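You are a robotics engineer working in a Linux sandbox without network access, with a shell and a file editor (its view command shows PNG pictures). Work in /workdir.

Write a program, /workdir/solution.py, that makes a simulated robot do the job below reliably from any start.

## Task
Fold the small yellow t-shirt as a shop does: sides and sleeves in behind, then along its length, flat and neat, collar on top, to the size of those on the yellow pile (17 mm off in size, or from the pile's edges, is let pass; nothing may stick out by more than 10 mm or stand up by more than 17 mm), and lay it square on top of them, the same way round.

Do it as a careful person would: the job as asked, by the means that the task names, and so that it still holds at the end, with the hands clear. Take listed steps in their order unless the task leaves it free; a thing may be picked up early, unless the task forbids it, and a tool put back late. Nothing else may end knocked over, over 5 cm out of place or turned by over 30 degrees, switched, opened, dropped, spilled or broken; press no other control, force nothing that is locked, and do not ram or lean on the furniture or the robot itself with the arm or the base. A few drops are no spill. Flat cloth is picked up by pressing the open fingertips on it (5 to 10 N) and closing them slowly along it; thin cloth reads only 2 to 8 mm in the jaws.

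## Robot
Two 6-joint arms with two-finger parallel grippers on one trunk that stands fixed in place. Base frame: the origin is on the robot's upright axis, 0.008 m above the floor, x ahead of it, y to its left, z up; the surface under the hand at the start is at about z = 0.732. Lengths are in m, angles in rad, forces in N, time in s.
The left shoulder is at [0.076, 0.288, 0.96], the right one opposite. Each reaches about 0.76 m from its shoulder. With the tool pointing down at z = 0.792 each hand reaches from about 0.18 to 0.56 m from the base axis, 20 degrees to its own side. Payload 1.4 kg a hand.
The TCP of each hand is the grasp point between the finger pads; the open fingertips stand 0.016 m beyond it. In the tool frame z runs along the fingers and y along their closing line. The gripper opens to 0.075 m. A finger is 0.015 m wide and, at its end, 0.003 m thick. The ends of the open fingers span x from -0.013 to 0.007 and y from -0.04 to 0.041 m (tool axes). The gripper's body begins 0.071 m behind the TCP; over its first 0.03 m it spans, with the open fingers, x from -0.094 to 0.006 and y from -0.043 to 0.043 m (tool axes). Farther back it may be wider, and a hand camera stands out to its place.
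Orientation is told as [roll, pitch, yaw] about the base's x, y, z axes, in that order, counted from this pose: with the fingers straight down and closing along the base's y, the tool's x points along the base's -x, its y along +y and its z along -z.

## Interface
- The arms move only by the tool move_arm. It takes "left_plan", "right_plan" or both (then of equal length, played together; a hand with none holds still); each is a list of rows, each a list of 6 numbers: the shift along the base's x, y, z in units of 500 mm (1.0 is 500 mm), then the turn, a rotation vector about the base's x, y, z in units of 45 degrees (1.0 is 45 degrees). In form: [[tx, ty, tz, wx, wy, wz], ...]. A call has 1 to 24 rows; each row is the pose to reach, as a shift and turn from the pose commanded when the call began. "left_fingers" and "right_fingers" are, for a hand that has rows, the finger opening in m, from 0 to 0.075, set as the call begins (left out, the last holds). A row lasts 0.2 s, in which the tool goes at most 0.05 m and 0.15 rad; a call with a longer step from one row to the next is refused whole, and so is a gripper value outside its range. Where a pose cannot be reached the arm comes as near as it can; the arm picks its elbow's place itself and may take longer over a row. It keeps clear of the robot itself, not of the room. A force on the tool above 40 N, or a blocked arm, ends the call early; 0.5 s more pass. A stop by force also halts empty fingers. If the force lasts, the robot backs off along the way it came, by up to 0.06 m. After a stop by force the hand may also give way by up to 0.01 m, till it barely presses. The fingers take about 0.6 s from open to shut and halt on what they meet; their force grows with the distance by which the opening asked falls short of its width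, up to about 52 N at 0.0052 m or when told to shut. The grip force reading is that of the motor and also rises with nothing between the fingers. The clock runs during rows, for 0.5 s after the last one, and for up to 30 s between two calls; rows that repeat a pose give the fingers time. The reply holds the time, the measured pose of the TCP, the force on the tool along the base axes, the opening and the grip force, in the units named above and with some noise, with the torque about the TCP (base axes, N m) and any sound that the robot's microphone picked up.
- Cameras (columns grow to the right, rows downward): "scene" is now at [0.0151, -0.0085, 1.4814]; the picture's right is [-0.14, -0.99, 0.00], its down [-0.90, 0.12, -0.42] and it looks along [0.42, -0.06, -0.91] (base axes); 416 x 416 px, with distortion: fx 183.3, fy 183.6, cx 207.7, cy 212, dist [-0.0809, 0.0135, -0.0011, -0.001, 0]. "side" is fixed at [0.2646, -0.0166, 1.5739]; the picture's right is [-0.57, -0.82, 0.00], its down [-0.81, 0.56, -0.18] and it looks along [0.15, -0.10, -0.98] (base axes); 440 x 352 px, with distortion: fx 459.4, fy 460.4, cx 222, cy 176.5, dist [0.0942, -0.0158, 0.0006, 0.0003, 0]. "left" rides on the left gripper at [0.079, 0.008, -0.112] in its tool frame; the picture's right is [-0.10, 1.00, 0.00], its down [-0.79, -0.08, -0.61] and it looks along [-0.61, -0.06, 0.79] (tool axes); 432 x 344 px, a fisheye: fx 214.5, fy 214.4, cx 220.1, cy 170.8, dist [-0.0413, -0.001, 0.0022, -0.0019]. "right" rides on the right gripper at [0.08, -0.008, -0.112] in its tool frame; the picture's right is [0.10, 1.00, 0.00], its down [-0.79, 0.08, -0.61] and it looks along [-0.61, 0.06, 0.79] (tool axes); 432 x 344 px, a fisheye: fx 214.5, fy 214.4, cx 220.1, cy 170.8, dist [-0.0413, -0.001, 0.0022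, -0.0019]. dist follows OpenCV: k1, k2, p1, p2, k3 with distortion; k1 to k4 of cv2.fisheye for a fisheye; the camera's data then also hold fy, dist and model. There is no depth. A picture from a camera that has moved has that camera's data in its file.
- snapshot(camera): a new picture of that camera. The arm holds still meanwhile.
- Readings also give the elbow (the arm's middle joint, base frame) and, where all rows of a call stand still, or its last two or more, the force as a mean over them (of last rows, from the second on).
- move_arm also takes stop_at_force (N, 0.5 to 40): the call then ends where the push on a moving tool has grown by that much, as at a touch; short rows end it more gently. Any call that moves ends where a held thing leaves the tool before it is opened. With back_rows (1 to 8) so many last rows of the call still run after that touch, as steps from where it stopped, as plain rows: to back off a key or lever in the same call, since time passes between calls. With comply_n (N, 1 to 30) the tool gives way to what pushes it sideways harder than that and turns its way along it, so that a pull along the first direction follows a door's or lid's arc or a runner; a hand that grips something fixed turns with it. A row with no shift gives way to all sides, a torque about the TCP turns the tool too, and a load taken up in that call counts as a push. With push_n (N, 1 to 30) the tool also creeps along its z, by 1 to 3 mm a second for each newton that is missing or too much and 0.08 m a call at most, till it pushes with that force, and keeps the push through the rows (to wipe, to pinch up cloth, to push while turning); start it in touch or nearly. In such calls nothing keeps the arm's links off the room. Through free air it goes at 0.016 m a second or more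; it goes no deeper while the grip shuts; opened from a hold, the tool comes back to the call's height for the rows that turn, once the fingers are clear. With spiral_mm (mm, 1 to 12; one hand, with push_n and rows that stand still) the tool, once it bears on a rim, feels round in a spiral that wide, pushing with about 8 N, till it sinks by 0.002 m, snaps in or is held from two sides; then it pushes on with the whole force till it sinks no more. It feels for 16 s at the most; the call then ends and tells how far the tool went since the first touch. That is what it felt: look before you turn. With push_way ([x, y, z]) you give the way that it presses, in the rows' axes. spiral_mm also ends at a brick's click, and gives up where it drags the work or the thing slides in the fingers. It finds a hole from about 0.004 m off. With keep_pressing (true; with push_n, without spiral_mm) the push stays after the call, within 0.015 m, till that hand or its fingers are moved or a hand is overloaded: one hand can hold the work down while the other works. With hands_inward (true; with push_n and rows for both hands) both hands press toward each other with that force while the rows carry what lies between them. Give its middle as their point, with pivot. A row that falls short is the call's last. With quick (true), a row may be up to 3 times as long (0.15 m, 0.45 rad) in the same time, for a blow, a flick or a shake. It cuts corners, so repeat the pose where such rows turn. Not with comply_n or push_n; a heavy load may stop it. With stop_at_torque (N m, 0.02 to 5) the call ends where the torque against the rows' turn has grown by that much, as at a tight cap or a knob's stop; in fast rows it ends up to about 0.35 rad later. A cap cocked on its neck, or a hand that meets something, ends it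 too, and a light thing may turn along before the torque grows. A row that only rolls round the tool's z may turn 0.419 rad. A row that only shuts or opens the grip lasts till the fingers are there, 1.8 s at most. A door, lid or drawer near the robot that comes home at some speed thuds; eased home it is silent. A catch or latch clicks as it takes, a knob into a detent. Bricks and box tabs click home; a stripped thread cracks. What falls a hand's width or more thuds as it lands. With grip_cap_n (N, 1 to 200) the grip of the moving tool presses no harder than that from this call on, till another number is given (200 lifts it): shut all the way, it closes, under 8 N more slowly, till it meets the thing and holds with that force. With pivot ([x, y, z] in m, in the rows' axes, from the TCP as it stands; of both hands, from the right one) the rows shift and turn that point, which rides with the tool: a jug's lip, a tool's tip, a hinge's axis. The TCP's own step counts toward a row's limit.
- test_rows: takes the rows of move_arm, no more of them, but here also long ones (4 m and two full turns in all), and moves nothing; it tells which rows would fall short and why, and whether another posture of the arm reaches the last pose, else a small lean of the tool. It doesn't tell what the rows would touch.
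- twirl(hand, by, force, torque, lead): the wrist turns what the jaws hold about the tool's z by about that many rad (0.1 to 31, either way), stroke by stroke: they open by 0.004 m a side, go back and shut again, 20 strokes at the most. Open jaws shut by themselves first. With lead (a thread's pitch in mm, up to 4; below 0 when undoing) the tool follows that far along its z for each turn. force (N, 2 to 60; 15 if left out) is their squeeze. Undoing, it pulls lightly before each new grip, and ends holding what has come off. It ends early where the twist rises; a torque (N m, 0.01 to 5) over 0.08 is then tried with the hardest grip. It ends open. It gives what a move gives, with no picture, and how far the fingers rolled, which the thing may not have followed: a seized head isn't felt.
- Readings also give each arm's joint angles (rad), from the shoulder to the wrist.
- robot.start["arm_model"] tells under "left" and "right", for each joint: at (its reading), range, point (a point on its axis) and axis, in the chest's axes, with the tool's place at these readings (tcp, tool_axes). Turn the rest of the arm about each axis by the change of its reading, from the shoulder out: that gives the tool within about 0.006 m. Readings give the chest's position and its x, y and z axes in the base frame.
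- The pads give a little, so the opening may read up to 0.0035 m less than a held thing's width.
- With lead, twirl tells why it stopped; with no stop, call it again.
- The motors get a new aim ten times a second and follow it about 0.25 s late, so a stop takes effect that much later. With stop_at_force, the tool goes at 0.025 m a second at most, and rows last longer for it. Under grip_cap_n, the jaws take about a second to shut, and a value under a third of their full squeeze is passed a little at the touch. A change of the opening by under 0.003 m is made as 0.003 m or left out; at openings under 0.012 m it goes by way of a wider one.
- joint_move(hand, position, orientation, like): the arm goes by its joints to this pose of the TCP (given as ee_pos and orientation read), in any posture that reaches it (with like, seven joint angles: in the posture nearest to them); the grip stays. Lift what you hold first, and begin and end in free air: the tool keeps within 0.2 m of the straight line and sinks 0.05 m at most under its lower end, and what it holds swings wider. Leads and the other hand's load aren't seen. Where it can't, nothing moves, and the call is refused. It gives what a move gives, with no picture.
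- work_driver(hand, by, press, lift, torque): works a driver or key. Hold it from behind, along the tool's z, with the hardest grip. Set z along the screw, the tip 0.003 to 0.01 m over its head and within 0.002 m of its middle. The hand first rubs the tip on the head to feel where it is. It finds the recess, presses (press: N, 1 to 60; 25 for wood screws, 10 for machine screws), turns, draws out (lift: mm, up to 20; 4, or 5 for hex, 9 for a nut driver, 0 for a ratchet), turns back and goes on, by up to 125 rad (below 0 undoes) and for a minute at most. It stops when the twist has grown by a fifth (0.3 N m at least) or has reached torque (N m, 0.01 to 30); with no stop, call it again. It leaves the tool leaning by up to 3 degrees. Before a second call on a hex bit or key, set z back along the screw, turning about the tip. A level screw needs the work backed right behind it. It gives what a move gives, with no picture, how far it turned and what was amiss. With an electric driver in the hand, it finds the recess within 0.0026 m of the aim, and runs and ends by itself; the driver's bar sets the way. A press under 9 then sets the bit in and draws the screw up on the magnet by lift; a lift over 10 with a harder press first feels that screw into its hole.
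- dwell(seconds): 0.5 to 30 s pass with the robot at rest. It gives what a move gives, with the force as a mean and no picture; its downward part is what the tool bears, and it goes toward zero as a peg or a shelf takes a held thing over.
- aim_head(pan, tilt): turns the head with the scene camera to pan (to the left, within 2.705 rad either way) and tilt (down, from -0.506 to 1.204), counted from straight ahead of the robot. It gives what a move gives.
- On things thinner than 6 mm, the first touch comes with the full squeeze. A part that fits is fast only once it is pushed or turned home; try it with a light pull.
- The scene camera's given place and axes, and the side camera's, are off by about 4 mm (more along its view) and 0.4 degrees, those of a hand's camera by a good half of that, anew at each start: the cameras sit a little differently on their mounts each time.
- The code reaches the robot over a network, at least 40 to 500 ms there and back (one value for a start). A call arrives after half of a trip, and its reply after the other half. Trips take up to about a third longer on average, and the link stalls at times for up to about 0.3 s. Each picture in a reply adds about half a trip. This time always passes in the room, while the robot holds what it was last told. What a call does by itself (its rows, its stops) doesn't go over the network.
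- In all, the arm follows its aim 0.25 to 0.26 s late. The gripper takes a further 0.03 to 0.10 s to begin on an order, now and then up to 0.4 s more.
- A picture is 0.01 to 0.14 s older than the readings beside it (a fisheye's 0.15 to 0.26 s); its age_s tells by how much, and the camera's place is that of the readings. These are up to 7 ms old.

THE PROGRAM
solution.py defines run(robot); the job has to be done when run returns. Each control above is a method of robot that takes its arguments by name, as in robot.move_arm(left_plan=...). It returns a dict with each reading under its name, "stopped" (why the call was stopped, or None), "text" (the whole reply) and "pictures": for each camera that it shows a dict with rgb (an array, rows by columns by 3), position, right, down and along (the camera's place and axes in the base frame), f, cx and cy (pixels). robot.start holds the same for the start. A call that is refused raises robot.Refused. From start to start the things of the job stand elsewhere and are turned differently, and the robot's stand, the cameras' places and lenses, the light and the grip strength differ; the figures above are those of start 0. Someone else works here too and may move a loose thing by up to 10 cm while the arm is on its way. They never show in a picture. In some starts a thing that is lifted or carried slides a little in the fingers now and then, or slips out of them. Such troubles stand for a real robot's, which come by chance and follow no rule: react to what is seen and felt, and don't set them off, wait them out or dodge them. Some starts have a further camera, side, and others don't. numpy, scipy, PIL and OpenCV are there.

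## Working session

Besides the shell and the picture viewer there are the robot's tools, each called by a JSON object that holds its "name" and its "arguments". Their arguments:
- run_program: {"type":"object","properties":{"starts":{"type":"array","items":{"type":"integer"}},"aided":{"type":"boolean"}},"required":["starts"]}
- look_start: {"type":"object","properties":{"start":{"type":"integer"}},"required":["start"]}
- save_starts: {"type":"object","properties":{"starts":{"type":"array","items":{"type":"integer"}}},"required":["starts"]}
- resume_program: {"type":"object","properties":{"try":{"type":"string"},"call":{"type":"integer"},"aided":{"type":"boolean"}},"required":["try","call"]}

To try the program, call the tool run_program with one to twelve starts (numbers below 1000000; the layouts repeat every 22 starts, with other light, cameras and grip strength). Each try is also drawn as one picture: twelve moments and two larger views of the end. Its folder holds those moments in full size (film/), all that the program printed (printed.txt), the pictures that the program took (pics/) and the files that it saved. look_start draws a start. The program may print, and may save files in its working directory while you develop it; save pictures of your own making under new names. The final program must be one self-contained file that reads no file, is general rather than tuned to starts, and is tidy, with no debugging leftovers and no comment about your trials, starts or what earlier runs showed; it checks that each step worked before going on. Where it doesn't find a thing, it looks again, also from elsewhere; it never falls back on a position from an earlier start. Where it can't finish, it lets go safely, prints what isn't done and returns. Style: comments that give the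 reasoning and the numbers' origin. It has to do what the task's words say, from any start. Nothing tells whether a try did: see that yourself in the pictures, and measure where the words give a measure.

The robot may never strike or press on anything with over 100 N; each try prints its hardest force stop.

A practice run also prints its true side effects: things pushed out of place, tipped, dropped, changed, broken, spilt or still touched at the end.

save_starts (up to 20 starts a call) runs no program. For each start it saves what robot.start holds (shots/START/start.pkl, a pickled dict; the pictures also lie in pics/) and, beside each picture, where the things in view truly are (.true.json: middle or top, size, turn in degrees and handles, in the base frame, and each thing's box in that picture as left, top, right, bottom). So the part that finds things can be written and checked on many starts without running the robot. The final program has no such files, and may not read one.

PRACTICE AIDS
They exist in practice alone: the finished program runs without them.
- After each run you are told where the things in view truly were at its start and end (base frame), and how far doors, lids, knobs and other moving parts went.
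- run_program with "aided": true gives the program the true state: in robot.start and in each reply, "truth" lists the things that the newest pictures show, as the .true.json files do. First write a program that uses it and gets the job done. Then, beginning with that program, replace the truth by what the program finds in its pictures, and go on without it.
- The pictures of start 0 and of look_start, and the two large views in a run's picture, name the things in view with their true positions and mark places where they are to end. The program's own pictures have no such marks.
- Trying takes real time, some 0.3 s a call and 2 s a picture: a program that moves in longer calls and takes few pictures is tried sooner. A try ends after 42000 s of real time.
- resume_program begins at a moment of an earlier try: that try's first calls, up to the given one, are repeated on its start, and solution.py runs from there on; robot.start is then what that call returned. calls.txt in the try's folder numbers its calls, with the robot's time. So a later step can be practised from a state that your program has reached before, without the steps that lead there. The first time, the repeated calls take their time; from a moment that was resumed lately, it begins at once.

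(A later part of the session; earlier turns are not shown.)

```bash
cd /workdir && cat src/f_fold.py
```

```text
# ---------------------------------------------------------------------------
# Folding
# ---------------------------------------------------------------------------

WIDTH, LENGTH = 0.181, 0.219
SLEEVE_SLANT = 0.55
CUFF = np.array([0.311, 0.245])
SP = dict(op=0.04, line=0.097, ua=-0.02, ub=-0.01, du=0.016, h=0.04, hend=0.016, a1=0.15, sweep=0.04, op2=0.022, rho1=0.5, edge=0.085)
CP = dict(n=11, bulge=0.05, deep=0.0, zs=0.0, op=0.044, inset=0.021, h0=0.9, h1=2.0, hend=0.03, a1=0.2, sweep=0.03, op2=0.022, draw=0.07, top=0.2, dv=0.001, end=0.0, aside=-0.002)


def cuff_point(depth):
    return CUFF + depth * np.array([np.sin(SLEEVE_SLANT), -np.cos(SLEEVE_SLANT)])


def sleeve_pose(rig, hand, shirt, side, place, height, s, give):
    heading = shirt.yaw + side * (SLEEVE_SLANT - (SLEEVE_SLANT + SP["rho1"]) * s)
    return {hand: rig.ease(hand, shirt.at(place[0], side * place[1], height),
                           (heading, 0.45 + 0.1 * s, side * SP["a1"] * s), give, 0.015 + 0.022 * s)}


def sleeve_hand(rig, shirt, side):
    """The hand that reaches both the cuff and the place where it is to lie."""
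    def check(hand):
        if distance(hand, shirt.at(0.32, side * 0.23)) > 0.63 or distance(hand, shirt.at(0.34, -side * 0.035)) > 0.675:
            raise Trouble("a sleeve is out of reach")
        sleeve_pose(rig, hand, shirt, side, (0.32, 0.23), 0.008, 0, LEVEL)
        sleeve_pose(rig, hand, shirt, side, (0.335, -0.085), 0.016, 1, LOOSE)
        return hand

    return first_plan(check, by_nearness([0, side]))


def fold_side(rig, view, shirt, outline, side, floor):
    """Carry one cuff over the back, which takes that side along. Returns the shirt's frame, or None without a hold."""
    def pose(*where):
        return sleeve_pose(rig, hand, shirt, side, *where)

    hand, grip = sleeve_hand(rig, shirt, side), cuff_point(SP["op"] / 2 - 0.004)
    touch = pinch(rig, view, pose(grip, 0.07, 0, FREE), pose(grip, 0.008, 0, LEVEL), pose(grip, 0.02, 0, LOOSE), SP["op"])
    if touch is None:
        return None
    low = floor + SP["hend"] + np.clip(touch[0] - 0.0045, -0.004, 0.008)
    before = shirt
    shirt, share = fit_outline(rig.look(), outline, shirt, CLOTH_EDGE)
    held = shirt.local(rig.tip(hand)[0])[:2] * [1, side]
    NOTE("pinched", side, hand[0], round(rig.gap(hand) * 1e3, 1), (before.local(shirt.at(0.33, side * 0.21))[:2] - [0.33, side * 0.21]) * 1e3, np.degrees(shirt.yaw - before.yaw), held * 1e3)
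    travel, arc = 2 * (held[1] - SP["line"]), []
    for s in np.linspace(0.15, 1, 12):
        over = (1 - np.cos(np.pi * s)) / 2
        end = held + [np.interp(over, [0, 0.35, 0.65, 0.9], [0, SP["ua"], SP["ub"], SP["du"]]), -travel * over]
        arc.append(pose(end, SP["h"] * np.sin(np.pi * s) + low, s, LOOSE))
    rig.follow(arc, step=0.045)
    if not holding(rig, [hand]):
        print("The cuff slipped out.")
    for _ in range(2):
        edge = rig.look().trace(shirt, *[(0.02, side * 0.1), (0.25, side * 0.1)][::side], 0.005, 0.045)
        if len(edge) < 15:
            break
        hem, chest = side * np.polyval(fit_line(*edge.T), [0.02, 0.25]) - SP["edge"]
        NOTE("edge", np.array([hem, chest]) * 1e3, len(edge))
        if max(hem, chest) < 0.003:
            break
        across = np.clip(1.2 * chest - 0.15 * hem, 0.0, 0.015)
        end = end + [np.clip(0.6 * hem + 0.25 * across, 0.0, 0.015), -across]
        rig.go(pose(end, low, 1, FREE))
    off = end - SP["sweep"] * np.array([np.sin(SP["rho1"]), np.cos(SP["rho1"])])
    rig.stay([hand], fingers=SP["op2"])
    rig.follow([pose(off, low, 1, LOOSE), pose(off, low + 0.03, 1, LOOSE)], step=0.012)
    rig.go(pose(end, low + 0.08, 1, FREE), step=0.03)
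    rig.park()
    return shirt


def fold_sides(rig):
    for _ in range(TRIES + 2):
        shirt, view = find_flat_shirt(rig)
        TAG("side", shirt)
        if bring_within_reach(rig, view, shirt, PATTERN, lambda f: [sleeve_hand(rig, f, side) for side in (-1, 1)], 0.0):
            continue
        shirt = fold_side(rig, view, shirt, PATTERN, -1, 0.0)
        if shirt:
            break
    else:
        raise Trouble("the right sleeve could not be picked up")
    half = np.vstack([PATTERN[:13], STRIP[-2:]])
    for _ in range(TRIES):
        view = rig.look()
        shirt, share = fit_outline(view, PATTERN[:13], search(view, half, shirt, CLOTH_EDGE), CLOTH_EDGE)
        TAG("side2", shirt)
        if bring_within_reach(rig, view, shirt, half, lambda f: sleeve_hand(rig, f, 1), 0.0):
            continue
        edge = view.trace(shirt, (0.41, -0.09), (0.01, -0.09), CLOTH_EDGE)
        outline = np.vstack([PATTERN[:13], edge[::6], [(-0.002, edge[-1, 1])]])
        moved = fold_side(rig, view, shirt, outline, 1, 0.006)
        if moved:
            return moved
    raise Trouble("the left sleeve could not be picked up")


def find_strip(rig, guess):
    """The shirt with both sides folded in, in a frame that puts its neck where the pattern has it."""
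    TAG("strip", guess)
    view = rig.look()
    strip = Piece(view, search(view, STRIP, guess, 0.008), 0.0, 0.445, 0.008)
    neck = strip.far[abs(strip.far[:, 1]) < 0.022, 0]
    if len(neck) < 3:
        raise Trouble("the collar can't be made out")
    strip = Piece(view, strip.frame.moved(np.median(neck) - NECK - 0.001, 0.0), 0.0, 0.445, 0.008)
    NOTE("strip", strip.widths * 1e3, *[SIDE[h] * 1e3 * np.interp([0.02, 0.12, 0.22, 0.32, 0.40], *strip.sides[h][::int(SIDE[h])].T) for h in HANDS], guess.local(strip.frame.at(0.42, 0))[:2] * 1e3)
    return strip


def find_hem(view, guess):
    """The frame of the strip's hem half, which lies flat while the shoulders are held up."""
    sides = [view.trace(guess, *[(0.015, side * 0.088), (0.2, side * 0.088)][::side], 0.008) for side in (1, -1)]
    frame = guess
    if min(map(len, sides)) > 20:
        slope, offset = np.mean([fit_line(*edge.T) for edge in sides], axis=0)
        frame = guess.moved(0.0, offset, np.arctan(slope))
    hem = view.trace(frame, (0.0, -0.07), (0.0, 0.07), 0.005)
    if len(hem) > 8:
        frame = frame.moved(np.median(hem[:, 0]), 0.0)
    NOTE("hem", list(map(len, sides)), len(hem), guess.local(frame.origin)[:2] * 1e3, np.degrees(frame.yaw - guess.yaw), HEM(frame))
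    return frame


def shoulder_poses(rig, strip, us, v, height, s, give):
    heading = CP["h0"] + (CP["h1"] - CP["h0"]) * min(1.0, 2 * s)
    return {hand: rig.ease(hand, strip.at(u, SIDE[hand] * v, w),
                           (strip.yaw - SIDE[hand] * heading, 0.65, -SIDE[hand] * CP["a1"] * s), give)
            for hand, u, w in zip(HANDS, us + np.zeros(2), height + np.zeros(2))}


def fold_length(rig, frame):
    """Take both shoulders and lay the collar half back over the hem half, which brings the front up."""
    def reach(place):
        if max(distance(hand, place.at(0.422, 0.07 * SIDE[hand])) for hand in HANDS) > 0.63 or place.origin[0] < 0.16:
            raise Trouble("a shoulder is out of reach")
        shoulder_poses(rig, place, 0.422, 0.07, 0.012, 0, LEVEL)

    for _ in range(TRIES + 2):
        strip = find_strip(rig, frame)
        TAG("len", strip.frame)
        frame = bring_within_reach(rig, strip.view, strip.frame, STRIP, reach, 0.02)
        if frame:
            continue
        frame = strip.frame
        v = strip.widths[1] / 2 - CP["inset"]
        edges = np.interp([v, -v], *strip.far[::-1, ::-1].T).clip(0.41, 0.436)
        grips = edges.mean() - (CP["op"] / 2 + CP["deep"]) * np.sin(CP["h0"])
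        take = [shoulder_poses(rig, frame, grips, v + 0.02, 0.07, 0, FREE),
                shoulder_poses(rig, frame, grips, v, 0.012, 0, LEVEL),
                shoulder_poses(rig, frame, grips, v, 0.025, 0.05, LOOSE)]
        touch = pinch(rig, strip.view, *take, CP["op"])
        if touch is None:
            continue
        low = CP["hend"] + np.clip(touch - 0.007, -0.004, 0.004)
        # Lifting draws the hem along by about half the height; it has to end on the table, in sight.
        us = np.arange(-0.05, 0.12, 0.005)
        beside = frame.at(us[:, None], [-0.11, 0.11])
        hidden = ((strip.view.classes(beside) == 0) | (beside[..., 0] < 0.215)).any(1)
        pull = np.clip(max(us[hidden], default=-0.1) + 0.02, 0.01, 0.08)
        NOTE("shoulders", edges * 1e3, "pull", pull * 1e3, frame.origin[:2] * 1e3)
        v += CP["dv"]
        rig.follow([shoulder_poses(rig, frame, grips + pull * s, v, CP["draw"] * (0.4 + 0.6 * s), 0.1 * s, FREE) for s in (0.3, 0.6, 1.0)], step=0.03)
        held, frame = frame.moved(grips + pull, 0.0), find_hem(rig.look(), frame.moved(pull + 0.4 * CP["draw"] - 0.012, 0.0))
        start, end = frame.local(held.origin), CP["end"]
        path = []
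        for s in np.linspace(0, 1, CP["n"] + 1)[1:]:
            over = (1 - np.cos(np.pi * s)) / 2
            askew = max(0.0, 1 - 2 * over)
            place = frame.moved(start[0] + (end - start[0]) * over, askew * start[1] + over * CP["aside"], askew * (held.yaw - frame.yaw))
            path.append(shoulder_poses(rig, place, 0.0, v, CP["draw"] * (1 - s) + low * s + CP["bulge"] * np.sin(np.pi * s),
                                       0.1 + 0.9 * over, FREE if s < 0.5 else LOOSE))
        rig.follow(path, step=0.14, spin=0.42, quick=True)
        TAG("cend", frame.moved(0.305, 0, np.pi)); rig.look(); NOTE("fold hem", HEM(frame))
        rig.stay(HANDS, fingers=CP["op2"])
        rig.follow(first_plan(lambda sweep: [shoulder_poses(rig, frame, end - sweep * np.sin(CP["h1"]), v - sweep * np.cos(CP["h1"]), low + z, 1, LOOSE) for z in (CP["zs"], 0.03)], [CP["sweep"], 0.02, 0.01, 0.0]), step=0.012)
        rig.go(shoulder_poses(rig, frame, end + 0.04, v + 0.03, 0.13, 1, FREE), step=0.03)
        rig.park()
        return frame.moved(end + CP["top"] - LENGTH / 2, 0.0, np.pi)
    raise Trouble("the shoulders could not be picked up")
```

```bash
cd /workdir && cat src/g_place.py; cat dev/hooks.py; cat dev/v.py; cat dev/mk.sh dev/sum.sh
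```

```text
# ---------------------------------------------------------------------------
# Laying the folded shirt on the pile
# ---------------------------------------------------------------------------

KP = dict(heading=-0.8, a=0.25, op=0.055, out=0.006, phi=0.77, L=0.185, high=0.04, low=0.02, stages=(0.10, 0.06, 0.035), end=0.012,
          sweep=0.03, op2=0.03, most=0.5, bias=0.003, corner=0.97)
PACKET = 1.04 * FOLDED


def find_print(view, guess, span=0.07):
    """The print on the shirt's front: a frame at its round emblem, with u pointing away from the words under it."""
    grid = np.stack(np.meshgrid(*[0.0015 * np.arange(-100, 101)] * 2, indexing="ij"), -1)
    ink, radius = view.classes(guess.at(grid[..., 0], grid[..., 1])) < 1, np.linalg.norm(grid, axis=-1)
    disc, rim = radius[69:-69, 69:-69] < 0.033, abs(radius[69:-69, 69:-69] - 0.041) < 0.005
    score = cv2.filter2D(np.float32(ink), -1, disc / disc.sum() - 1.5 * rim / rim.sum()) * (radius < span)
    if score.max() < 0.25:
        return None
    middle, spots = grid.reshape(-1, 2)[score.argmax()], grid[ink]
    for _ in range(2):
        middle = spots[np.linalg.norm(spots - middle, axis=1) < 0.04].mean(0)
    away = np.sum(middle - spots[abs(np.linalg.norm(spots - middle, axis=1) - 0.056) < 0.013], axis=0)
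    return guess.moved(*middle, np.arctan2(away[1], away[0]))


def measure_packet(view, guess):
    """The folded shirt, in a frame at its middle; size runs from the fold to the collar's points."""
    emblem = find_print(view, guess.moved(0, 0, w=0.018))
    if emblem is None:
        raise Trouble("the folded shirt does not show its front")
    if np.cos(emblem.yaw - guess.yaw) < 0:
        guess = guess.moved(0.0, 0.0, np.pi)
    packet = Piece(view, search(view, PACKET, guess, 0.012, turn=0.7), -LENGTH / 2, LENGTH / 2, 0.02)
    if min(len(packet.near), len(packet.far)) < 8:
        raise Trouble("the folded shirt's ends can't be made out")
    near, far = np.median(packet.near[:, 0]), np.sort(packet.far[:, 0])[-2]
    length = far - near
    packet = Piece(view, packet.frame.moved((near + far) / 2, 0.0), -length / 2, length / 2, 0.02)
    packet.length, packet.emblem = length, packet.frame.local(emblem.origin)[:2]
    NOTE("packet", length * 1e3, packet.widths * 1e3, guess.local(packet.frame.origin)[:2] * 1e3, np.degrees(wrap(packet.frame.yaw - guess.yaw)), "emblem", packet.emblem * 1e3, np.degrees(wrap(emblem.yaw - packet.frame.yaw)))
    return packet


def locate_packet(view, guess):
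    frame, share = fit_outline(view, PACKET, search(view, PACKET, guess, 0.012, turn=0.7), 0.012, (5, 4))
    NOTE("located", share * 100, guess.local(frame.origin)[:2] * 1e3, np.degrees(wrap(frame.yaw - guess.yaw)))
    return frame


def starting_place(rig, view):
    """Where the folded shirt is drawn from: as nearly on the pile's diagonal as reach and free table allow."""
    def check(turn):
        u, v = 0.085 + 0.18 * np.array([np.cos(KP["phi"] + turn), np.sin(KP["phi"] + turn)]) + [0.005, -0.003]
        place = Frame(*rig.pile.at(u, v)[:2], rig.cal.table, rig.pile.yaw + turn)
        if distance("right", place.origin) > 0.7 or beyond(place.at(*outline_points(1.25 * PACKET)[0].T)) > 0.004:
            raise Trouble("there is no room beside the pile")
        return place

    beyond = overhang_gauge(view, rig.cal.table)
    return first_plan(check, np.arange(0.0, 1.0, 0.1))


def plan_slide(rig, start, goal):
    """One hand presses on the middle and takes the folded shirt to the goal, or part of the way there."""
    def plan(option):
        turn, end, hand = option
        way = [Frame(*(start.origin + s * (end - start.origin)), start.yaw + s * turn) for s in np.linspace(0, 1, 12)]
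        if min(pile_distance(rig, frame, PACKET) for frame in way[1:]) < min(0.012, pile_distance(rig, start, PACKET)):
            raise Trouble("the pile is in the way")
        # Far out, the hand has to slant along the arm, and may have to press on the near side of the middle.
        far = max(way[::11], key=lambda frame: distance(hand, frame.origin))
        heading = bearing(hand, far.origin) - far.yaw
        u, v = -max(0.0, distance(hand, far.origin) - 0.64) * np.array([np.cos(heading), np.sin(heading)])
        if distance(hand, far.origin) > 0.72:
            raise Trouble("the folded shirt is out of reach")
        if abs(turn) > 0.6:
            heading = bearing(hand, (start.origin + end) / 2) - start.yaw - turn / 2
        return plan_shove(rig, start, way[-1], {hand: (u, v, heading, 0.0)})

    turn = wrap(goal.yaw - start.yaw)
    aside = goal.origin + 0.1 * rig.pile.axes[:, 1]
    ends = [goal.origin] + [start.origin + share * (aside - start.origin) for share in (1.0, 0.7, 0.5, 0.3, 0.0)]
    return first_plan(plan, [(turn * part, end, hand) for part in (1.0, 0.5) for end in ends for hand in HANDS[::-1]])


def bring_beside_pile(rig, frame):
    for _ in range(TRIES + 2):
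        TAG("turn", frame.moved(-0.22, 0))
        view = rig.look()
        frame, goal = locate_packet(view, frame), starting_place(rig, view)
        NOTE("goal", np.degrees(goal.yaw - rig.pile.yaw), goal.local(frame.origin)[:2] * 1e3, np.degrees(wrap(frame.yaw - goal.yaw)), pile_distance(rig, frame, PACKET) * 1e3)
        if (np.linalg.norm(frame.origin - goal.origin) < 0.03 and abs(wrap(frame.yaw - goal.yaw)) < 0.12
                and pile_distance(rig, frame, PACKET) > 0.018):
            return frame, view
        frame = shove(rig, view, plan_slide(rig, frame, goal))
    raise Trouble("the folded shirt could not be brought beside the pile")


def corner_pose(rig, frame, grip, height, give=LOOSE):
    return {"right": rig.ease("right", frame.at(*grip, height), (frame.yaw + KP["heading"], 0.0, KP["a"]), give)}


def draw_onto_pile(rig, packet, grip):
    def place(along, aside, turn):
        return track.moved(along, aside, turn - K["phi"]).moved(*-axle)

    K = KP
    axle = grip + K["L"] * np.array([np.cos(K["phi"]), np.sin(K["phi"])])
    track, first = rig.pile.moved(*axle, K["phi"]), K["stages"][0]
    along, aside, _ = track.local(packet.frame.at(*axle))
    turn = np.arctan2(aside, along - 0.06)
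    goal = np.array([0.06 + 0.04 * np.cos(turn), 0.04 * np.sin(turn)])
    rig.follow([corner_pose(rig, place(*([along, aside] + s * (goal - [along, aside])), turn), grip, w)
                for s, w in ((0.1, 0.6 * K["high"]), (0.3, K["high"]), (0.8, K["high"]), (1, K["low"]))])
    now = place(*goal, turn)
    for stage in K["stages"][1:] + (K["end"],):
        emblem = find_print(rig.look("right"), now.moved(*packet.emblem, w=0.02))
        if emblem:
            seen, planned = now.local(emblem.origin)[:2] - grip, packet.emblem - grip
            off = wrap(np.arctan2(seen[1], seen[0]) - np.arctan2(planned[1], planned[0])) + K["bias"] / 0.12
            now = now.moved(*grip, off).moved(*-grip)
            NOTE("at", track.local(now.at(*axle))[:2] * 1e3, np.degrees(off), (np.linalg.norm(seen) - np.linalg.norm(planned)) * 1e3)
        along, aside, _ = track.local(now.at(*axle))
        way = max(along - stage, 0.0)
        turn = np.clip(np.arctan2(aside, max(way, 0.02)), -K["most"], K["most"])
        left = aside - np.tan(turn) * way
        now = place(along - way, left, 0.5 * left / K["L"] if stage == K["end"] else 0.0 if stage < 0.04 else turn / 2)
        rig.follow([corner_pose(rig, f, grip, K["low"]) for f in (place(along - 0.15 * way, aside, turn), place(along - 0.9 * way, left, turn), now)], step=0.015)
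    return now


def lay_on_pile(rig, frame):
    K = KP
    rig.face(rig.pile.at(0.1, 0.2))
    for _ in range(TRIES):
        frame, view = bring_beside_pile(rig, frame)
        TAG("packet", frame.moved(-0.22, 0))
        packet = measure_packet(look_from_above(rig, frame), frame)
        turned, frame = np.cos(packet.frame.yaw - frame.yaw) < 0.9, packet.frame
        if turned:
            continue
        inward = np.array([-np.sin(K["heading"]), np.cos(K["heading"])])
        grip = -K["corner"] * np.array([packet.length, packet.widths[0]]) / 2 + inward * (K["op"] / 2 * np.cos(K["a"]) - K["out"])
        if pinch(rig, view, corner_pose(rig, frame, grip, 0.09), corner_pose(rig, frame, grip, 0.016, np.array([0.2, 0.75, 0.1])),
                 corner_pose(rig, frame, grip, 0.03), K["op"], 0.0025) is None:
            continue
        TAG("drag", rig.pile.moved(-0.22, 0))
        frame = draw_onto_pile(rig, packet, grip)
        rig.stay(["right"], fingers=K["op2"])
        rig.follow(first_plan(lambda sweep: [corner_pose(rig, frame, grip - sweep * inward, w) for w in (K["low"], 0.08)], [K["sweep"], 0.02, 0.01, 0.0]), step=0.015)
        TAG("laid", rig.pile.moved(-0.22, 0))
        view = look_from_above(rig, rig.pile)
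        rig.look()
        NOTE("end", (rig.pile.local(find_print(view, rig.pile.moved(0, 0, w=0.02)).origin)[:2] - packet.emblem) * 1e3)
        measure_packet(view, rig.pile)
        return
    raise Trouble("the folded shirt could not be picked up")

# ---- development hooks ----
import os, time, pickle
START=int(os.getcwd().split('start')[-1].split('_')[0]) if 'start' in os.getcwd() else -1
T0=time.time()
def LOG(*a):
    with open('log.txt','a') as f: print(*a,file=f)
np.set_printoptions(suppress=True,linewidth=200)
CTX={'frame':None,'tag':'','n':0,'calls':0}
_play=Rig.play
def play(s,paths,fingers=None,**o):
    r=_play(s,paths,fingers,**o)
    F=CTX['frame']
    ex={k:v for k,v in s.reply.items() if isinstance(v,str) and k not in('text','stopped','stops so far')}
    if ex: LOG('   EXTRA',ex)
    if F is not None:
        for h in paths:
            p,R=s.reading(h)
            LOG(f"{CTX['tag']:8s} t={s.reply['t']:.1f} rt={time.time()-T0:.0f} {h[0]} tip={(F.local(s.tip(h)[0])*1e3).round(1)} lag={((p-s.asked[h][0])*1e3).round(1)} {np.degrees(rot_vector(R@s.asked[h][1].T)).round(1)} F={s.reply[h+'_ft_force']} gap={s.gap(h)*1e3:.1f} gf={s.reply[h+'_finger_force']} m={inverse(h,p,R)[1].min():.2f} {r or ''}")
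    return r
Rig.play=play
def look(s,camera='scene'):
    r=s.robot.snapshot(camera=camera); view=View(r['pictures'][camera])
    view.pose=s.cal.camera_pose(camera,view,s.reading(camera) if camera in HANDS else None) if camera!='side' else view.told
    F=CTX['frame']; CTX['truth']=[t for t in r.get('truth') or [] if 'own_corners' in t]
    if F is not None:
        CTX['n']+=1
        pickle.dump(dict(pic=r['pictures'][camera],pose=view.pose,frame=(*F.origin,F.yaw),truth=r.get('truth'),tips={h:s.tip(h) for h in HANDS}),open(f"v{CTX['n']:02d}_{camera}_{CTX['tag']}.pkl",'wb'))
        if r.get('truth') and camera=='scene':
            for t in r['truth']:
                if 'own_corners' in t: LOG('   truth',(F.local(np.array(t['own_corners']+[t['neck']]))*1e3).round().astype(int).tolist(),'top',round((t['top_z']-F.origin[2])*1e3))
    return view
Rig.look=look
def tag(t): CTX['tag']=t
def save_state(rig,name,**kw):
    os.makedirs('/workdir/state',exist_ok=True)
    pickle.dump(dict(errors=rig.cal.errors,table=rig.cal.table,asked=rig.asked,t=rig.reply['t'],**kw),open(name+'.state','wb')); LOG('STATE',name,rig.reply['t'])
def begin(robot):
    rig=Rig(robot); rig.park(); fn=f'/workdir/state/cal_{START}.pkl'
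    if os.path.exists(fn):
        d=pickle.load(open(fn,'rb')); rig.cal.errors,rig.cal.table=d['errors'],d['table']; F=Frame(*d['F']); rig.face(F.at(0.23,0)+[0,-0.1,0])
    else:
        F=calibrate(rig); LOG('cal',F.origin,F.yaw,rig.reply['t'],time.time()-T0)
        d=dict(errors=rig.cal.errors,table=rig.cal.table,F=(*F.origin,F.yaw))
        pickle.dump(d,open('cal.state','wb'))
        try: pickle.dump(d,open(fn,'wb'))
        except OSError as e: LOG('nocache',e)
    CTX['frame']=F
    return rig,F


import glob,traceback
def fmt(x):
    if isinstance(x,np.ndarray): return '['+' '.join(str(int(round(v))) if np.isfinite(v) else 'nan' for v in x.ravel())+']'
    if isinstance(x,(float,np.floating)): return '%.1f'%x if abs(x)<30 else '%.0f'%x
    return str(x)
def NOTE(*a): LOG('RES',*map(fmt,a))
def TAG(t,F=None):
    CTX['tag']=t
    if F is not None: CTX['frame']=F
_print=print
def print(*a,**k):
    if 'file' not in k: LOG('RES SAY',*a)
    else: _print(*a,**k)
def saved_frame(run,pat,k=-1): return Frame(*pickle.load(open(sorted(glob.glob(f'/workdir/runs/{run}_start{START}/v*{pat}.pkl'))[k],'rb'))['frame'])
def resume(robot):
    rig=Rig(robot); d=pickle.load(open(f'/workdir/state/cal_{START}.pkl','rb')); rig.cal.errors,rig.cal.table=d['errors'],d['table']; return rig
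def run(robot):
    for k,v in globals().get('VAR',{}).get(START,{}).items():
        if isinstance(v,dict): globals()[k].update(v)
        else: globals()[k]=v
    try: main(robot)
    except Exception as e: LOG('RES FAIL',repr(e)[:200],'|',' '.join(l.split(',')[-1].strip()[3:]+':'+l.split(',')[1][6:] for l in traceback.format_exc().splitlines() if l.startswith('  File')))
def main(robot):
    rig,F=begin(robot); TAG('pile'); find_pile(rig); NOTE('pile',rig.pile.origin*1e3,np.degrees(rig.pile.yaw))
    lay_on_pile(rig,fold_length(rig,fold_sides(rig)))
def HEM(F): return F.local(np.array(CTX['truth'][0]['own_corners'][:2]))[:,0]*1e3 if CTX['truth'] else ''
def CORN(F): return F.local(np.array(CTX['truth'][0]['corners']))*1e3 if CTX['truth'] else ''
VAR={}
for k,s in enumerate([0,1,4,6,7,9,10,11,12,13,15,20]):
    VAR[s]=dict(CP=[dict(a1=0.5,h1=2.0),dict(a1=0.2,h1=1.6),dict(a1=0.5,h1=1.6),dict(a1=0.5,h1=2.0,hend=0.022,sweep=0.04)][k%4])
#!/bin/bash
cd /workdir; cat src/[a-y]_*.py dev/hooks.py "$@" > solution.py; python3 -c "import solution"
#!/bin/bash
/workdir/dev/g.sh "RES ($1)" ${2:-130} | sed 's/RES //' | awk '{s=$1; $1=""; a[s]=a[s] $0 ";"} END{for(k in a) print k, a[k]}' | sed 's/pinched/P/g; s/edge/e/g; s/SAY A pinch missed; looking again./MISS/g; s/gap/g/g' | sort -n
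```

```bash
cd /workdir && cat dev/g.sh dev/land.py dev/last.sh dev/top.py dev/sub.py dev/fan.py; RUN=041 dev/sum.sh 'hem|fold hem|packet|at |end' | cut -c1-430; RUN=041 python3 dev/land.py
```

```text
#!/bin/bash
r=${RUN:-$(ls /workdir/runs | tail -1 | cut -c1-3)}
for d in $(ls -d /workdir/runs/${r}_start* | sort -V); do grep -E "$1" $d/log.txt | cut -c1-${2:-160} | sed "s/^/${d##*start} /"; done
"""truth before and after the drag, in the frame of the pile's true top shirt: fold corners' u (left,right), v of corners (fold-left, collar-left | fold-right, collar-right)"""
exec(open('/workdir/dev/ld.py').read())
import re
r=os.environ.get('RUN') or sorted(os.listdir('/workdir/runs'))[-1][:3]
def tr(f): return pickle.load(open(f,'rb'))['truth'] or []
def top(T):
    p=sorted([t for t in T if t['name'].startswith('folded')],key=lambda t:-t['centre'][2])
    return Frame(p[0]['centre'][0],p[0]['centre'][1],p[0]['foot_top_z'][1],wrap(np.radians(p[0]['yaw']+90))) if p else None
def show(T,P,z0):
    t=[t for t in T if 'own_corners' in t][0]; c=P.local(np.array(t['corners']))*1e3; m=c.mean(0)
    c=np.array([c[np.argmax((c-m)[:,:2]@d)] for d in([-1,1],[-1,-1],[1,-1],[1,1])])
    a=np.degrees(np.arctan2(c[1,0]-c[0,0],c[0,1]-c[1,1]))
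    return 'fold u %4.0f %4.0f (%4.1f°) L %3.0f %3.0f R %4.0f %4.0f neck %3.0f %3.0f hem %3.0f %3.0f top %2.0f'%(c[0,0],c[1,0],a,c[0,1],c[3,1],c[1,1],c[2,1],*P.local(np.array(t['neck']))[:2]*1e3,*P.local(np.array(t['own_corners'][:2]))[:,0]*1e3,(t['top_z']-z0)*1e3)
for d in sorted(glob.glob(f'/workdir/runs/{r}_start*'),key=lambda s:int(s.split('start')[1])):
    a=sorted(glob.glob(d+'/v*t_packet.pkl')); b=sorted(glob.glob(d+'/v*_laid.pkl')); s=d.split('start')[1]
    if not b: print(s,'-'); continue
    P0,P=top(tr(a[-1])) or top(tr(b[-1])),top(tr(b[-1]))
    if P is None: P=P0
    g=(re.findall(r'drag .* gap=(\S+)',open(d+'/log.txt').read()) or '-')[0]
    if len(sys.argv)>1: print('%4s'%s,show(tr(a[-1]),P0,P0.origin[2]-0.044))
    print('%4s'%s,show(tr(b[-1]),P,P.origin[2]),'gap',g,'pile',(P0.local(P.origin)[:2]*1e3).round().astype(int),round(np.degrees(P.yaw-P0.yaw)))
#!/bin/bash
# last.sh PATTERN [N] : of the newest run, each start's last (or Nth) view matching PATTERN
r=${RUN:-$(ls /workdir/runs | tail -1 | cut -c1-3)}
for d in $(ls -d /workdir/runs/${r}_start* | sort -V); do if [ -z "$2" ]; then ls $d/v*$1*.pkl 2>/dev/null | tail -1; else ls $d/v*$1*.pkl 2>/dev/null | sed -n "$2p"; fi; done
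"""top.py files... : any saved views as pictures from above in their frames, with the nominal 189x229 box"""
import sys,pickle,os
from PIL import Image,ImageDraw
exec(open('/workdir/src/a_geom.py').read()); exec(open('/workdir/src/b_vision.py').read())
rows=[[]]
for f in sys.argv[1:]:
    if f=='/': rows.append([]); continue
    d=pickle.load(open(f,'rb')); v=View(d['pic']); v.pose=d['pose']; F=Frame(*d['frame']); strip='_park' in f or 'strip' in f
    W=int(os.environ.get('W',200)); r=0.26/W; H=int((0.5 if strip else 0.3)/r); z=0.008 if strip else 0.0 if 'pile' in f else 0.016
    uv=v.project(F.at(0.22-(np.arange(H)[:,None]-H/2)*r,-(np.arange(W)-W/2)*r,z)).astype(np.float32)
    a=cv2.remap(d['pic']['rgb'],uv[...,0],uv[...,1],cv2.INTER_CUBIC); a=(a*(205/np.percentile(a[...,0],90))).clip(0,255).astype(np.uint8)
    im=Image.fromarray(a); D=ImageDraw.Draw(im); D.text((3,3),f.split('start')[-1][:-4],fill=(255,0,255)); l=0.226 if strip else 0.1145
    for sx in(-1,1):
        for sy in(-1,1): x,y=W/2+sx*0.0945/r,H/2+sy*l/r; D.line([(x-sx*14,y),(x,y),(x,y-sy*14)],fill=(0,0,255))
    rows[-1].append(im)
M=Image.new('RGB',(W*max(map(len,rows)),sum(r[0].height for r in rows if r))); y=0
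for r in rows:
    for k,i in enumerate(r): M.paste(i,(k*W,y))
    y+=r[0].height if r else 0
M.save('/tmp/a.png')
def sub(f,a,b):
    f='/workdir/'+f; s=open(f).read(); assert s.count(a)==1,(f,a,s.count(a)); open(f,'w').write(s.replace(a,b))
"""the neck's offset (to the packet's left, and beyond the hem) from the lower half, at each look after the length fold"""
exec(open('/workdir/dev/ld.py').read())
r=os.environ.get('RUN') or sorted(os.listdir('/workdir/runs'))[-1][:3]
for d in sorted(glob.glob(f'/workdir/runs/{r}_start*'),key=lambda s:int(s.split('start')[1])):
    out=[]; base=0; last=None
    for f in sorted(glob.glob(d+'/v*_scene_*.pkl')):
        tag=f[:-4].split('_')[-1]
        if tag not in('len','turn','laid'): continue
        D=pickle.load(open(f,'rb')); t=[t for t in D['truth'] or [] if 'own_corners' in t]
        if not t: continue
        t=t[0]; hem=np.mean(t['own_corners'][:2],0); neck=np.array(t['neck']); F=Frame(*D['frame'])
        if tag=='len': base=F.local(hem)[1]; out=['strip hem %.0f neck %.0f:'%(base*1e3,F.local(neck)[1]*1e3)]; continue
        c=np.array(t['corners']); m=c[np.argsort(-np.linalg.norm(c-neck,axis=1))[:2]].mean(0); yaw=np.arctan2(*(hem-m)[1::-1])
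        G=Frame(*m,yaw+base/0.19); n=G.local(neck); turn='' if last is None else '(%+.0f°)'%np.degrees(wrap(yaw-last)); last=yaw
        out.append('%s%.0f/%.0f/h%.0f'%(turn,n[1]*1e3,(n[0]-G.local(hem)[0])*1e3,(t['top_z']-F.origin[2])*1e3))
    print(d.split('start')[1],*out)
0  hem [39, 39] 30 [9 -7] -0.1 [2 6]; fold hem [-28 -10]; packet 216 [181 192] [0 1] 1.0 emblem [-14 -2] 1.0; at [99 16] 4.9 -19.2; at [61 -5] -1.6 -20.2; at [34 22] 6.9 -21.5; end [-11 -11]; packet 213 [173 200] [-6 -6] 1.2 emblem [-19 -8] -1.0;
4  hem [39, 38] 30 [14 -8] 1.1 [6 1]; fold hem [-6 -12]; packet 247 [187 194] [15 -3] 0.9 emblem [5 -2] -1.6; at [100 13] 4.2 -10.5; at [60 1] 0.3 -16.3; at [35 3] 1.0 -16.8; end [-3 -5]; packet 241 [192 192] [-1 -1] 1.2 emblem [3 -8] -2.0;
7  hem [39, 39] 30 [12 1] -1.2 [2 5]; fold hem [-12 -5]; packet 219 [185 193] [4 4] -1.2 emblem [-11 1] -5.0; at [99 23] 7.3 -6.0; at [60 2] 0.2 -12.8; at [35 5] 1.6 -11.8; end [-7 -7]; packet 216 [182 201] [-5 -1] 5.4 emblem [-12 -5] -5.3;
9  hem [39, 39] 30 [15 -1] 0.7 [2 4]; fold hem [-10 -7]; packet 223 [179 191] [1 1] 0.4 emblem [-6 1] -5.0; at [100 19] 6.4 -14.7; at [60 0] -0.1 -14.2; at [35 5] 1.7 -14.7; end [-6 -9]; packet 217 [179 192] [-4 -5] 2.9 emblem [-8 -3] -2.1;
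11  hem [39, 39] 30 [10 11] -0.2 [-1 5]; fold hem [-18 -15]; packet 220 [177 191] [2 6] 1.7 emblem [-15 3] -2.6; at [98 21] 6.2 -14.7; at [61 -2] -0.7 -14.2; at [35 12] 3.9 -14.2; end [-5 -10]; packet 211 [177 194] [-4 -1] 3.1 emblem [-17 -5] -3.9;
12  hem [39, 39] 30 [13 -9] 0.5 [1 8]; fold hem [-15 -1]; packet 216 [184 189] [2 5] 0.3 emblem [-9 2] -1.8; at [99 22] 6.7 -13.8; at [62 -9] -3.0 -11.5; at [33 27] 8.2 -14.9; end [-9 -3]; packet 215 [173 195] [-7 0] 1.7 emblem [-11 -1] -2.3;
13  hem [39, 39] 30 [11 6] -2.6 [-2 8]; fold hem [-13 3]; packet 224 [183 194] [13 16] 1.5 emblem [-9 4] -0.3; at [91 28] 4.7 -19.0; at [60 12] 0.1 -23.8; at [35 0] -0.1 -24.0; end [-6 -4]; packet 215 [185 189] [-4 -1] -1.2 emblem [-11 1] -1.2;
15  hem [39, 39] 30 [10 -2] 1.7 [1 7]; fold hem [-14 -7]; packet 229 [180 193] [5 -3] 0.8 emblem [-7 -2] 0.5; at [97 41] 13.3 -20.9; at [58 27] 2.1 -16.3; at [35 25] 3.5 -16.4; end [-20 6]; packet 226 [170 206] [-12 14] 7.4 emblem [-16 -8] -0.1;
   0 fold u -112 -109 ( 1.2°) L  82  89 R  -78  -96 neck  90  -2 hem  85  80 top 32 gap 6.1 pile [-3 -5] 1
1 -
   4 fold u -130 -116 ( 4.5°) L  89  95 R  -86  -89 neck 116  -1 hem  27  33 top 32 gap 5.9 pile [ 0 -1] 0
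6 -
   7 fold u -123  -98 ( 8.4°) L  79 107 R  -93  -86 neck  93   8 hem  69  72 top 30 gap 6.4 pile [0 0] 0
   9 fold u -115 -109 ( 2.0°) L  78  91 R  -84  -99 neck  97  -6 hem  66  69 top 39 gap 5.7 pile [0 0] 0
10 -
  11 fold u -106 -102 ( 1.6°) L  80 100 R  -85  -94 neck  91   6 hem  78  81 top 39 gap 5.8 pile [0 0] 0
  12 fold u -111 -108 ( 1.0°) L  90 102 R  -83  -90 neck  92   5 hem  80  72 top 32 gap 6.2 pile [-1 -1] 0
  13 fold u -104 -113 (-2.7°) L  99  90 R  -82  -93 neck 100   1 hem  79  58 top 32 gap 6.4 pile [0 0] 0
  15 fold u -141 -112 ( 9.9°) L  87 122 R  -77  -64 neck  83  26 hem  50  56 top 30 gap 6.8 pile [0 0] 0
20 -
```

```bash
cd /workdir && export RUN=041; W=190 python3 dev/top.py $(dev/last.sh t_packet) / $(dev/last.sh t_laid); cat runs/041_start4/log.txt | grep -v rehearsal | grep -nE "len |cend|shoulders|hem|truth" | tail -32 | cut -c1-220
```

```text
46:len      t=86.2 rt=727 l tip=[422.7  67.4   7.7] lag=[ 3.5 -2.  -3.9] [-0.8 -1.  -0.2] F=[-5.7, 3.8, 6.4] gap=43.9 gf=0.1 m=0.52 
47:len      t=86.2 rt=727 r tip=[421.7 -66.    8. ] lag=[ 3.1  3.5 -4.4] [ 0.9 -0.6  0.2] F=[-4.6, -1.7, 6.6] gap=43.9 gf=0.1 m=0.29 
48:len      t=92.3 rt=840 l tip=[426.6  62.4   7.3] lag=[ 6.8 -6.6 -4. ] [-2.  -1.9 -0.5] F=[-0.1, -0.2, 8.1] gap=5.9 gf=6.7 m=0.52 
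49:len      t=92.3 rt=840 r tip=[424.6 -61.2   7.3] lag=[ 6.1  8.  -5.6] [ 2.  -1.5  0.4] F=[-6.6, -1.0, 7.7] gap=6.1 gf=6.4 m=0.30 
51:len      t=94.1 rt=875 l tip=[418.8  68.4  21.1] lag=[-0.2 -1.3 -3.8] [-0.3 -0.3  0. ] F=[0.4, -0.8, -0.5] gap=5.6 gf=5.2 m=0.44 
52:len      t=94.1 rt=875 r tip=[418.7 -65.8  23. ] lag=[ 0.   3.8 -2.3] [ 0.4 -0.4  0.1] F=[-3.5, -0.6, -0.4] gap=4.0 gf=53.0 m=0.22 
53:RES shoulders [436 436] pull 35 [201 -15]
54:len      t=96.1 rt=904 l tip=[454.4  68.2  72.5] lag=[ 0.3 -2.4  2.6] [-0.5 -0.3  0.2] F=[-4.7, 1.3, -0.2] gap=3.8 gf=52.9 m=0.11 
55:len      t=96.1 rt=904 r tip=[451.2 -67.2  70.4] lag=[-2.3  3.3  0.5] [0.6 0.4 0.1] F=[-11.1, -1.4, 0.2] gap=4.0 gf=53.1 m=0.10 
56:   truth [[72, -70, 12], [65, 40, 12], [393, -57, 54], [397, 45, 60], [469, 5, 59]] top 90
57:RES hem [39, 38] 30 [14 -8] 1.1 [6 1]
58:len      t=99.6 rt=956 l tip=[67.  57.6 30.8] lag=[ 3.1 -2.9  1.2] [-0.7 -1.4  0. ] F=[1.6, -1.2, 0.6] gap=3.6 gf=53.1 m=0.71 
59:len      t=99.6 rt=956 r tip=[ 70.  -76.5  29.8] lag=[ 3.5  4.  -0.7] [ 0.8 -1.   0. ] F=[0.2, 0.4, 2.2] gap=4.0 gf=53.4 m=0.75 
60:   truth [[311, 63, 8], [317, -47, 9], [324, 37, 8], [328, -46, 18], [282, -2, 40]] top 53
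61:RES fold hem [-6 -12]
62:cend     t=101.3 rt=986 l tip=[305.3 -68.3  30.5] lag=[-0.3 -0.3  0.2] [-0.3 -0.  -0. ] F=[-1.9, 0.3, 1.0] gap=21.6 gf=0.4 m=0.71 
63:cend     t=101.3 rt=986 r tip=[303.6  69.7  30.5] lag=[1.3 2.9 0.1] [ 0.5 -0.4 -0. ] F=[0.2, -0.4, 1.1] gap=22.0 gf=0.1 m=0.75 
64:cend     t=103.3 rt=1015 l tip=[336.4 -71.2  60.8] lag=[-1.5 -0.3  0.6] [-0.1  0.   0.1] F=[0.0, -0.4, -2.3] gap=21.6 gf=0.0 m=0.71 
65:cend     t=103.3 rt=1015 r tip=[334.8  69.9  59. ] lag=[ 0.2  1.7 -1.2] [-0.1  0.   0. ] F=[-0.2, -0.9, -1.5] gap=22.0 gf=0.1 m=0.75 
66:cend     t=104.9 rt=1030 l tip=[ 264.2 -100.6  129.2] lag=[ 0.8  0.  -0.8] [-0.1  0.2  0.3] F=[-5.8, 1.6, 0.8] gap=21.6 gf=0.0 m=0.63 
67:cend     t=104.9 rt=1030 r tip=[266.  100.5 129.2] lag=[-1.1  0.1 -0.9] [ 0.2 -0.1 -0.4] F=[-2.7, 0.4, -1.1] gap=22.0 gf=0.0 m=0.27 
68:cend     t=110.5 rt=1033 l tip=[ 380.2 -554.7  226.5] lag=[-0.1 -0.9 -0.6] [-0.3  0.  -0.2] F=[-0.2, 0.4, -1.0] gap=21.6 gf=0.0 m=0.23 
69:cend     t=110.5 rt=1033 r tip=[489.  568.4 221. ] lag=[-1.9  1.8 -0.6] [0.4 0.1 0.3] F=[0.4, -0.1, -1.1] gap=22.0 gf=0.0 m=0.23 
70:   truth [[316, 60, 11], [323, -47, 12], [330, 38, 9], [336, -45, 19], [404, -1, -1]] top 34
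74:   truth [[316, 60, 11], [323, -47, 12], [330, 38, 9], [336, -45, 19], [404, -1, -1]] top 34
80:   truth [[271, 53, 11], [272, -57, 12], [283, 28, 10], [285, -54, 22], [355, -13, 7]] top 35
84:   truth [[271, 53, 11], [272, -57, 12], [283, 28, 10], [285, -54, 22], [355, -13, 7]] top 35
90:   truth [[204, 68, 11], [260, -26, 12], [228, 54, 10], [269, -18, 22], [311, 50, 7]] top 36
94:   truth [[204, 68, 11], [260, -26, 12], [228, 54, 10], [269, -18, 22], [311, 50, 7]] top 36
100:   truth [[267, 66, 11], [266, -44, 12], [281, 41, 11], [277, -43, 21], [349, -4, 7]] top 36
107:   truth [[265, 58, 11], [270, -52, 12], [281, 34, 11], [282, -50, 21], [351, -7, 7]] top 36
124:   truth [[245, 68, 8], [251, -30, 8], [260, 40, 10], [264, -48, 18], [334, -5, 4]] top 35
```

View /tmp/a.png

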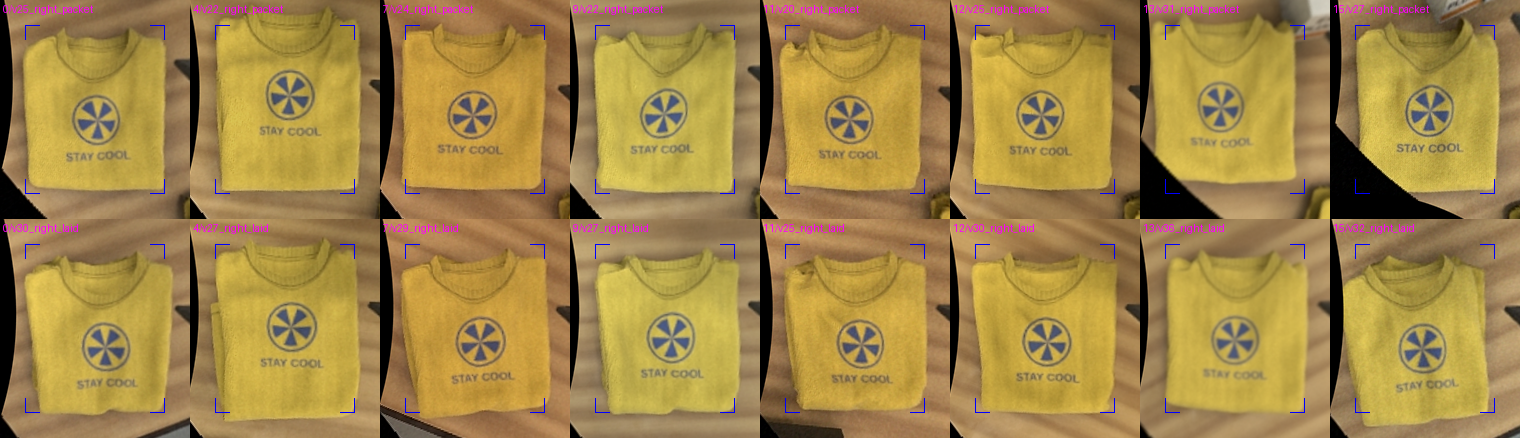

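```bash
cd /workdir && ls runs/041_start4 runs/041_start4/film; cat dev/mont.py dev/crop.py dev/wide.py dev/ld.py; for s in 0 7 9 11 12 13 15; do grep -v rehearsal runs/041_start$s/log.txt | grep -A10 -B1 "fold hem" | grep truth | cut -c1-120; done
```

```text
runs/041_start4:
calls.txt
film
film.png
log.txt
pics
printed.txt
solution.py
v01_scene_pile.pkl
v02_right_pile.pkl
v03_scene_pile.pkl
v04_scene_side.pkl
v05_scene_side.pkl
v06_scene_side.pkl
v07_scene_side.pkl
v08_scene_side2.pkl
v09_scene_side2.pkl
v10_scene_side2.pkl
v11_scene_strip.pkl
v12_scene_len.pkl
v13_scene_len.pkl
v14_scene_cend.pkl
v15_scene_turn.pkl
v16_scene_turn.pkl
v17_scene_turn.pkl
v18_scene_turn.pkl
v19_scene_turn.pkl
v20_scene_turn.pkl
v21_scene_turn.pkl
v22_right_packet.pkl
v23_scene_packet.pkl
v24_right_drag.pkl
v25_right_drag.pkl
v26_right_drag.pkl
v27_right_laid.pkl
v28_scene_laid.pkl

runs/041_start4/film:
00_0s.png
01_16s.png
02_28s.png
03_48s.png
04_68s.png
05_83s.png
06_100s.png
07_121s.png
08_147s.png
09_182s.png
10_196s.png
11_224s.png
import sys,glob,os
from PIL import Image, ImageDraw
def mont(files,out,cols=4,W=432,H=352,scale=1):
    ims=[Image.open(f).convert('RGB') for f in files]
    W=max(i.width for i in ims);H=max(i.height for i in ims)
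    M=Image.new('RGB',(W*cols,H*((len(ims)+cols-1)//cols)))
    for k,(i,f) in enumerate(zip(ims,files)):
        ImageDraw.Draw(i).text((3,3),os.path.basename(f),fill=(255,0,255))
        M.paste(i,(k%cols*W,k//cols*H))
    if scale!=1: M=M.resize((int(M.width*scale),int(M.height*scale)),Image.LANCZOS)
    M.save(out)
if __name__=='__main__':
    cols=int(os.environ.get('C',4)); mont(sys.argv[1:],'/tmp/a.png',cols,scale=float(os.environ.get('S',1)))
import sys,pickle,os,cv2,numpy as np
from PIL import Image,ImageDraw
x0,y0,x1,y1=map(int,os.environ.get('B','120,60,310,210').split(',')); s=float(os.environ.get('S',2.1)); ims=[]
for f in sys.argv[1:]:
    im=Image.fromarray(pickle.load(open(f,'rb'))['pic']['rgb']) if f.endswith('pkl') else Image.open(f).convert('RGB')
    im=im.crop((x0,y0,x1,y1)); im=im.resize((int(im.width*s),int(im.height*s)),Image.LANCZOS)
    if os.environ.get('FLIP'): im=im.rotate(180)
    ImageDraw.Draw(im).text((3,3),f.split('start')[-1][:-4],fill=(255,0,255)); ims.append(im)
W,H=ims[0].size; c=min(int(os.environ.get('C',4)),len(ims)); M=Image.new('RGB',(W*c,H*((len(ims)+c-1)//c)))
for k,i in enumerate(ims): M.paste(i,(k%c*W,k//c*H))
M.save('/tmp/a.png')
exec(open('/workdir/dev/ld.py').read())
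ims=[]; N=int(os.environ.get('W',260))
for f in sys.argv[1:]:
    v,F,d=ld(f.split('runs/')[1]); r=0.66/N
    uv=v.project(F.at(0.53-np.arange(N)[:,None]*r,0.33-np.arange(N)*r,0.006)).astype(np.float32); a=cv2.remap(d['pic']['rgb'],uv[...,0],uv[...,1],2); a=(a*(210/np.percentile(a[...,0],90))).clip(0,255).astype(np.uint8); cv2.putText(a,f.split('start')[1][:-4],(3,10),0,0.35,(255,0,255)); ims.append(a)
n=1560//N
Image.fromarray(np.vstack([np.hstack((ims+[ims[0]*0]*n)[k:k+min(n,len(ims))]) for k in range(0,len(ims),n)])).save('/tmp/a.png')
import sys,pickle,os,glob
from PIL import Image,ImageDraw
for f in sorted(glob.glob('/workdir/src/[a-y]_*.py')): exec(open(f).read())
np.set_printoptions(suppress=True,linewidth=200)
def ld(pat,k=-1):
    d=pickle.load(open(sorted(glob.glob('/workdir/runs/'+pat))[k],'rb')); v=View(d['pic']); v.pose=d['pose']; return v,Frame(*d['frame']),d
   truth [[333, 18, 14], [315, -75, 13], [224, 11, 18], [270, -26, 23], [300, -1, 40]] top 48
   truth [[340, 18, 14], [319, -74, 13], [230, 13, 18], [275, -25, 24], [345, -4, 16]] top 42
   truth [[317, 38, 12], [310, -54, 10], [230, -2, 15], [277, -39, 19], [298, 2, 45]] top 52
   truth [[322, 36, 13], [315, -54, 11], [235, -2, 15], [283, -39, 25], [345, 1, 8]] top 38
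   truth [[315, 26, 11], [312, -57, 9], [231, -7, 12], [283, -38, 17], [289, -6, 38]] top 54
   truth [[321, 26, 12], [317, -57, 11], [237, -6, 11], [288, -38, 22], [352, -6, 7]] top 47
   truth [[323, 32, 12], [320, -30, 12], [221, -7, 13], [263, -41, 22], [306, 1, 40]] top 46
   truth [[355, 40, 13], [349, -21, 12], [250, 10, 13], [292, -27, 24], [368, 10, 13]] top 48
   truth [[320, 24, 9], [306, -67, 7], [226, 11, 10], [270, -29, 12], [293, 4, 36]] top 47
   truth [[327, 24, 10], [311, -66, 8], [232, 11, 9], [278, -27, 15], [347, 5, 7]] top 36
   truth [[318, 16, 13], [302, -61, 8], [270, 37, 16], [276, -37, 16], [295, 4, 47]] top 61
   truth [[325, 18, 12], [307, -61, 9], [274, 38, 16], [281, -37, 19], [352, 7, 6]] top 43
   truth [[319, 17, 13], [312, -58, 9], [239, 10, 11], [290, -40, 16], [286, -5, 41]] top 48
   truth [[323, 16, 12], [318, -58, 11], [244, 10, 11], [296, -40, 23], [357, -9, 7]] top 41
```

```bash
cd /workdir && B=110,130,310,290 S=1.9 C=4 python3 dev/crop.py runs/041_start4/v1[1345]_scene*.pkl $(ls runs/041_start7/v*strip.pkl | tail -1) $(ls runs/041_start7/v*len.pkl | tail -1) runs/041_start7/v*cend.pkl $(ls runs/041_start7/v*turn.pkl | head -1)
```

```text
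(no output)
```

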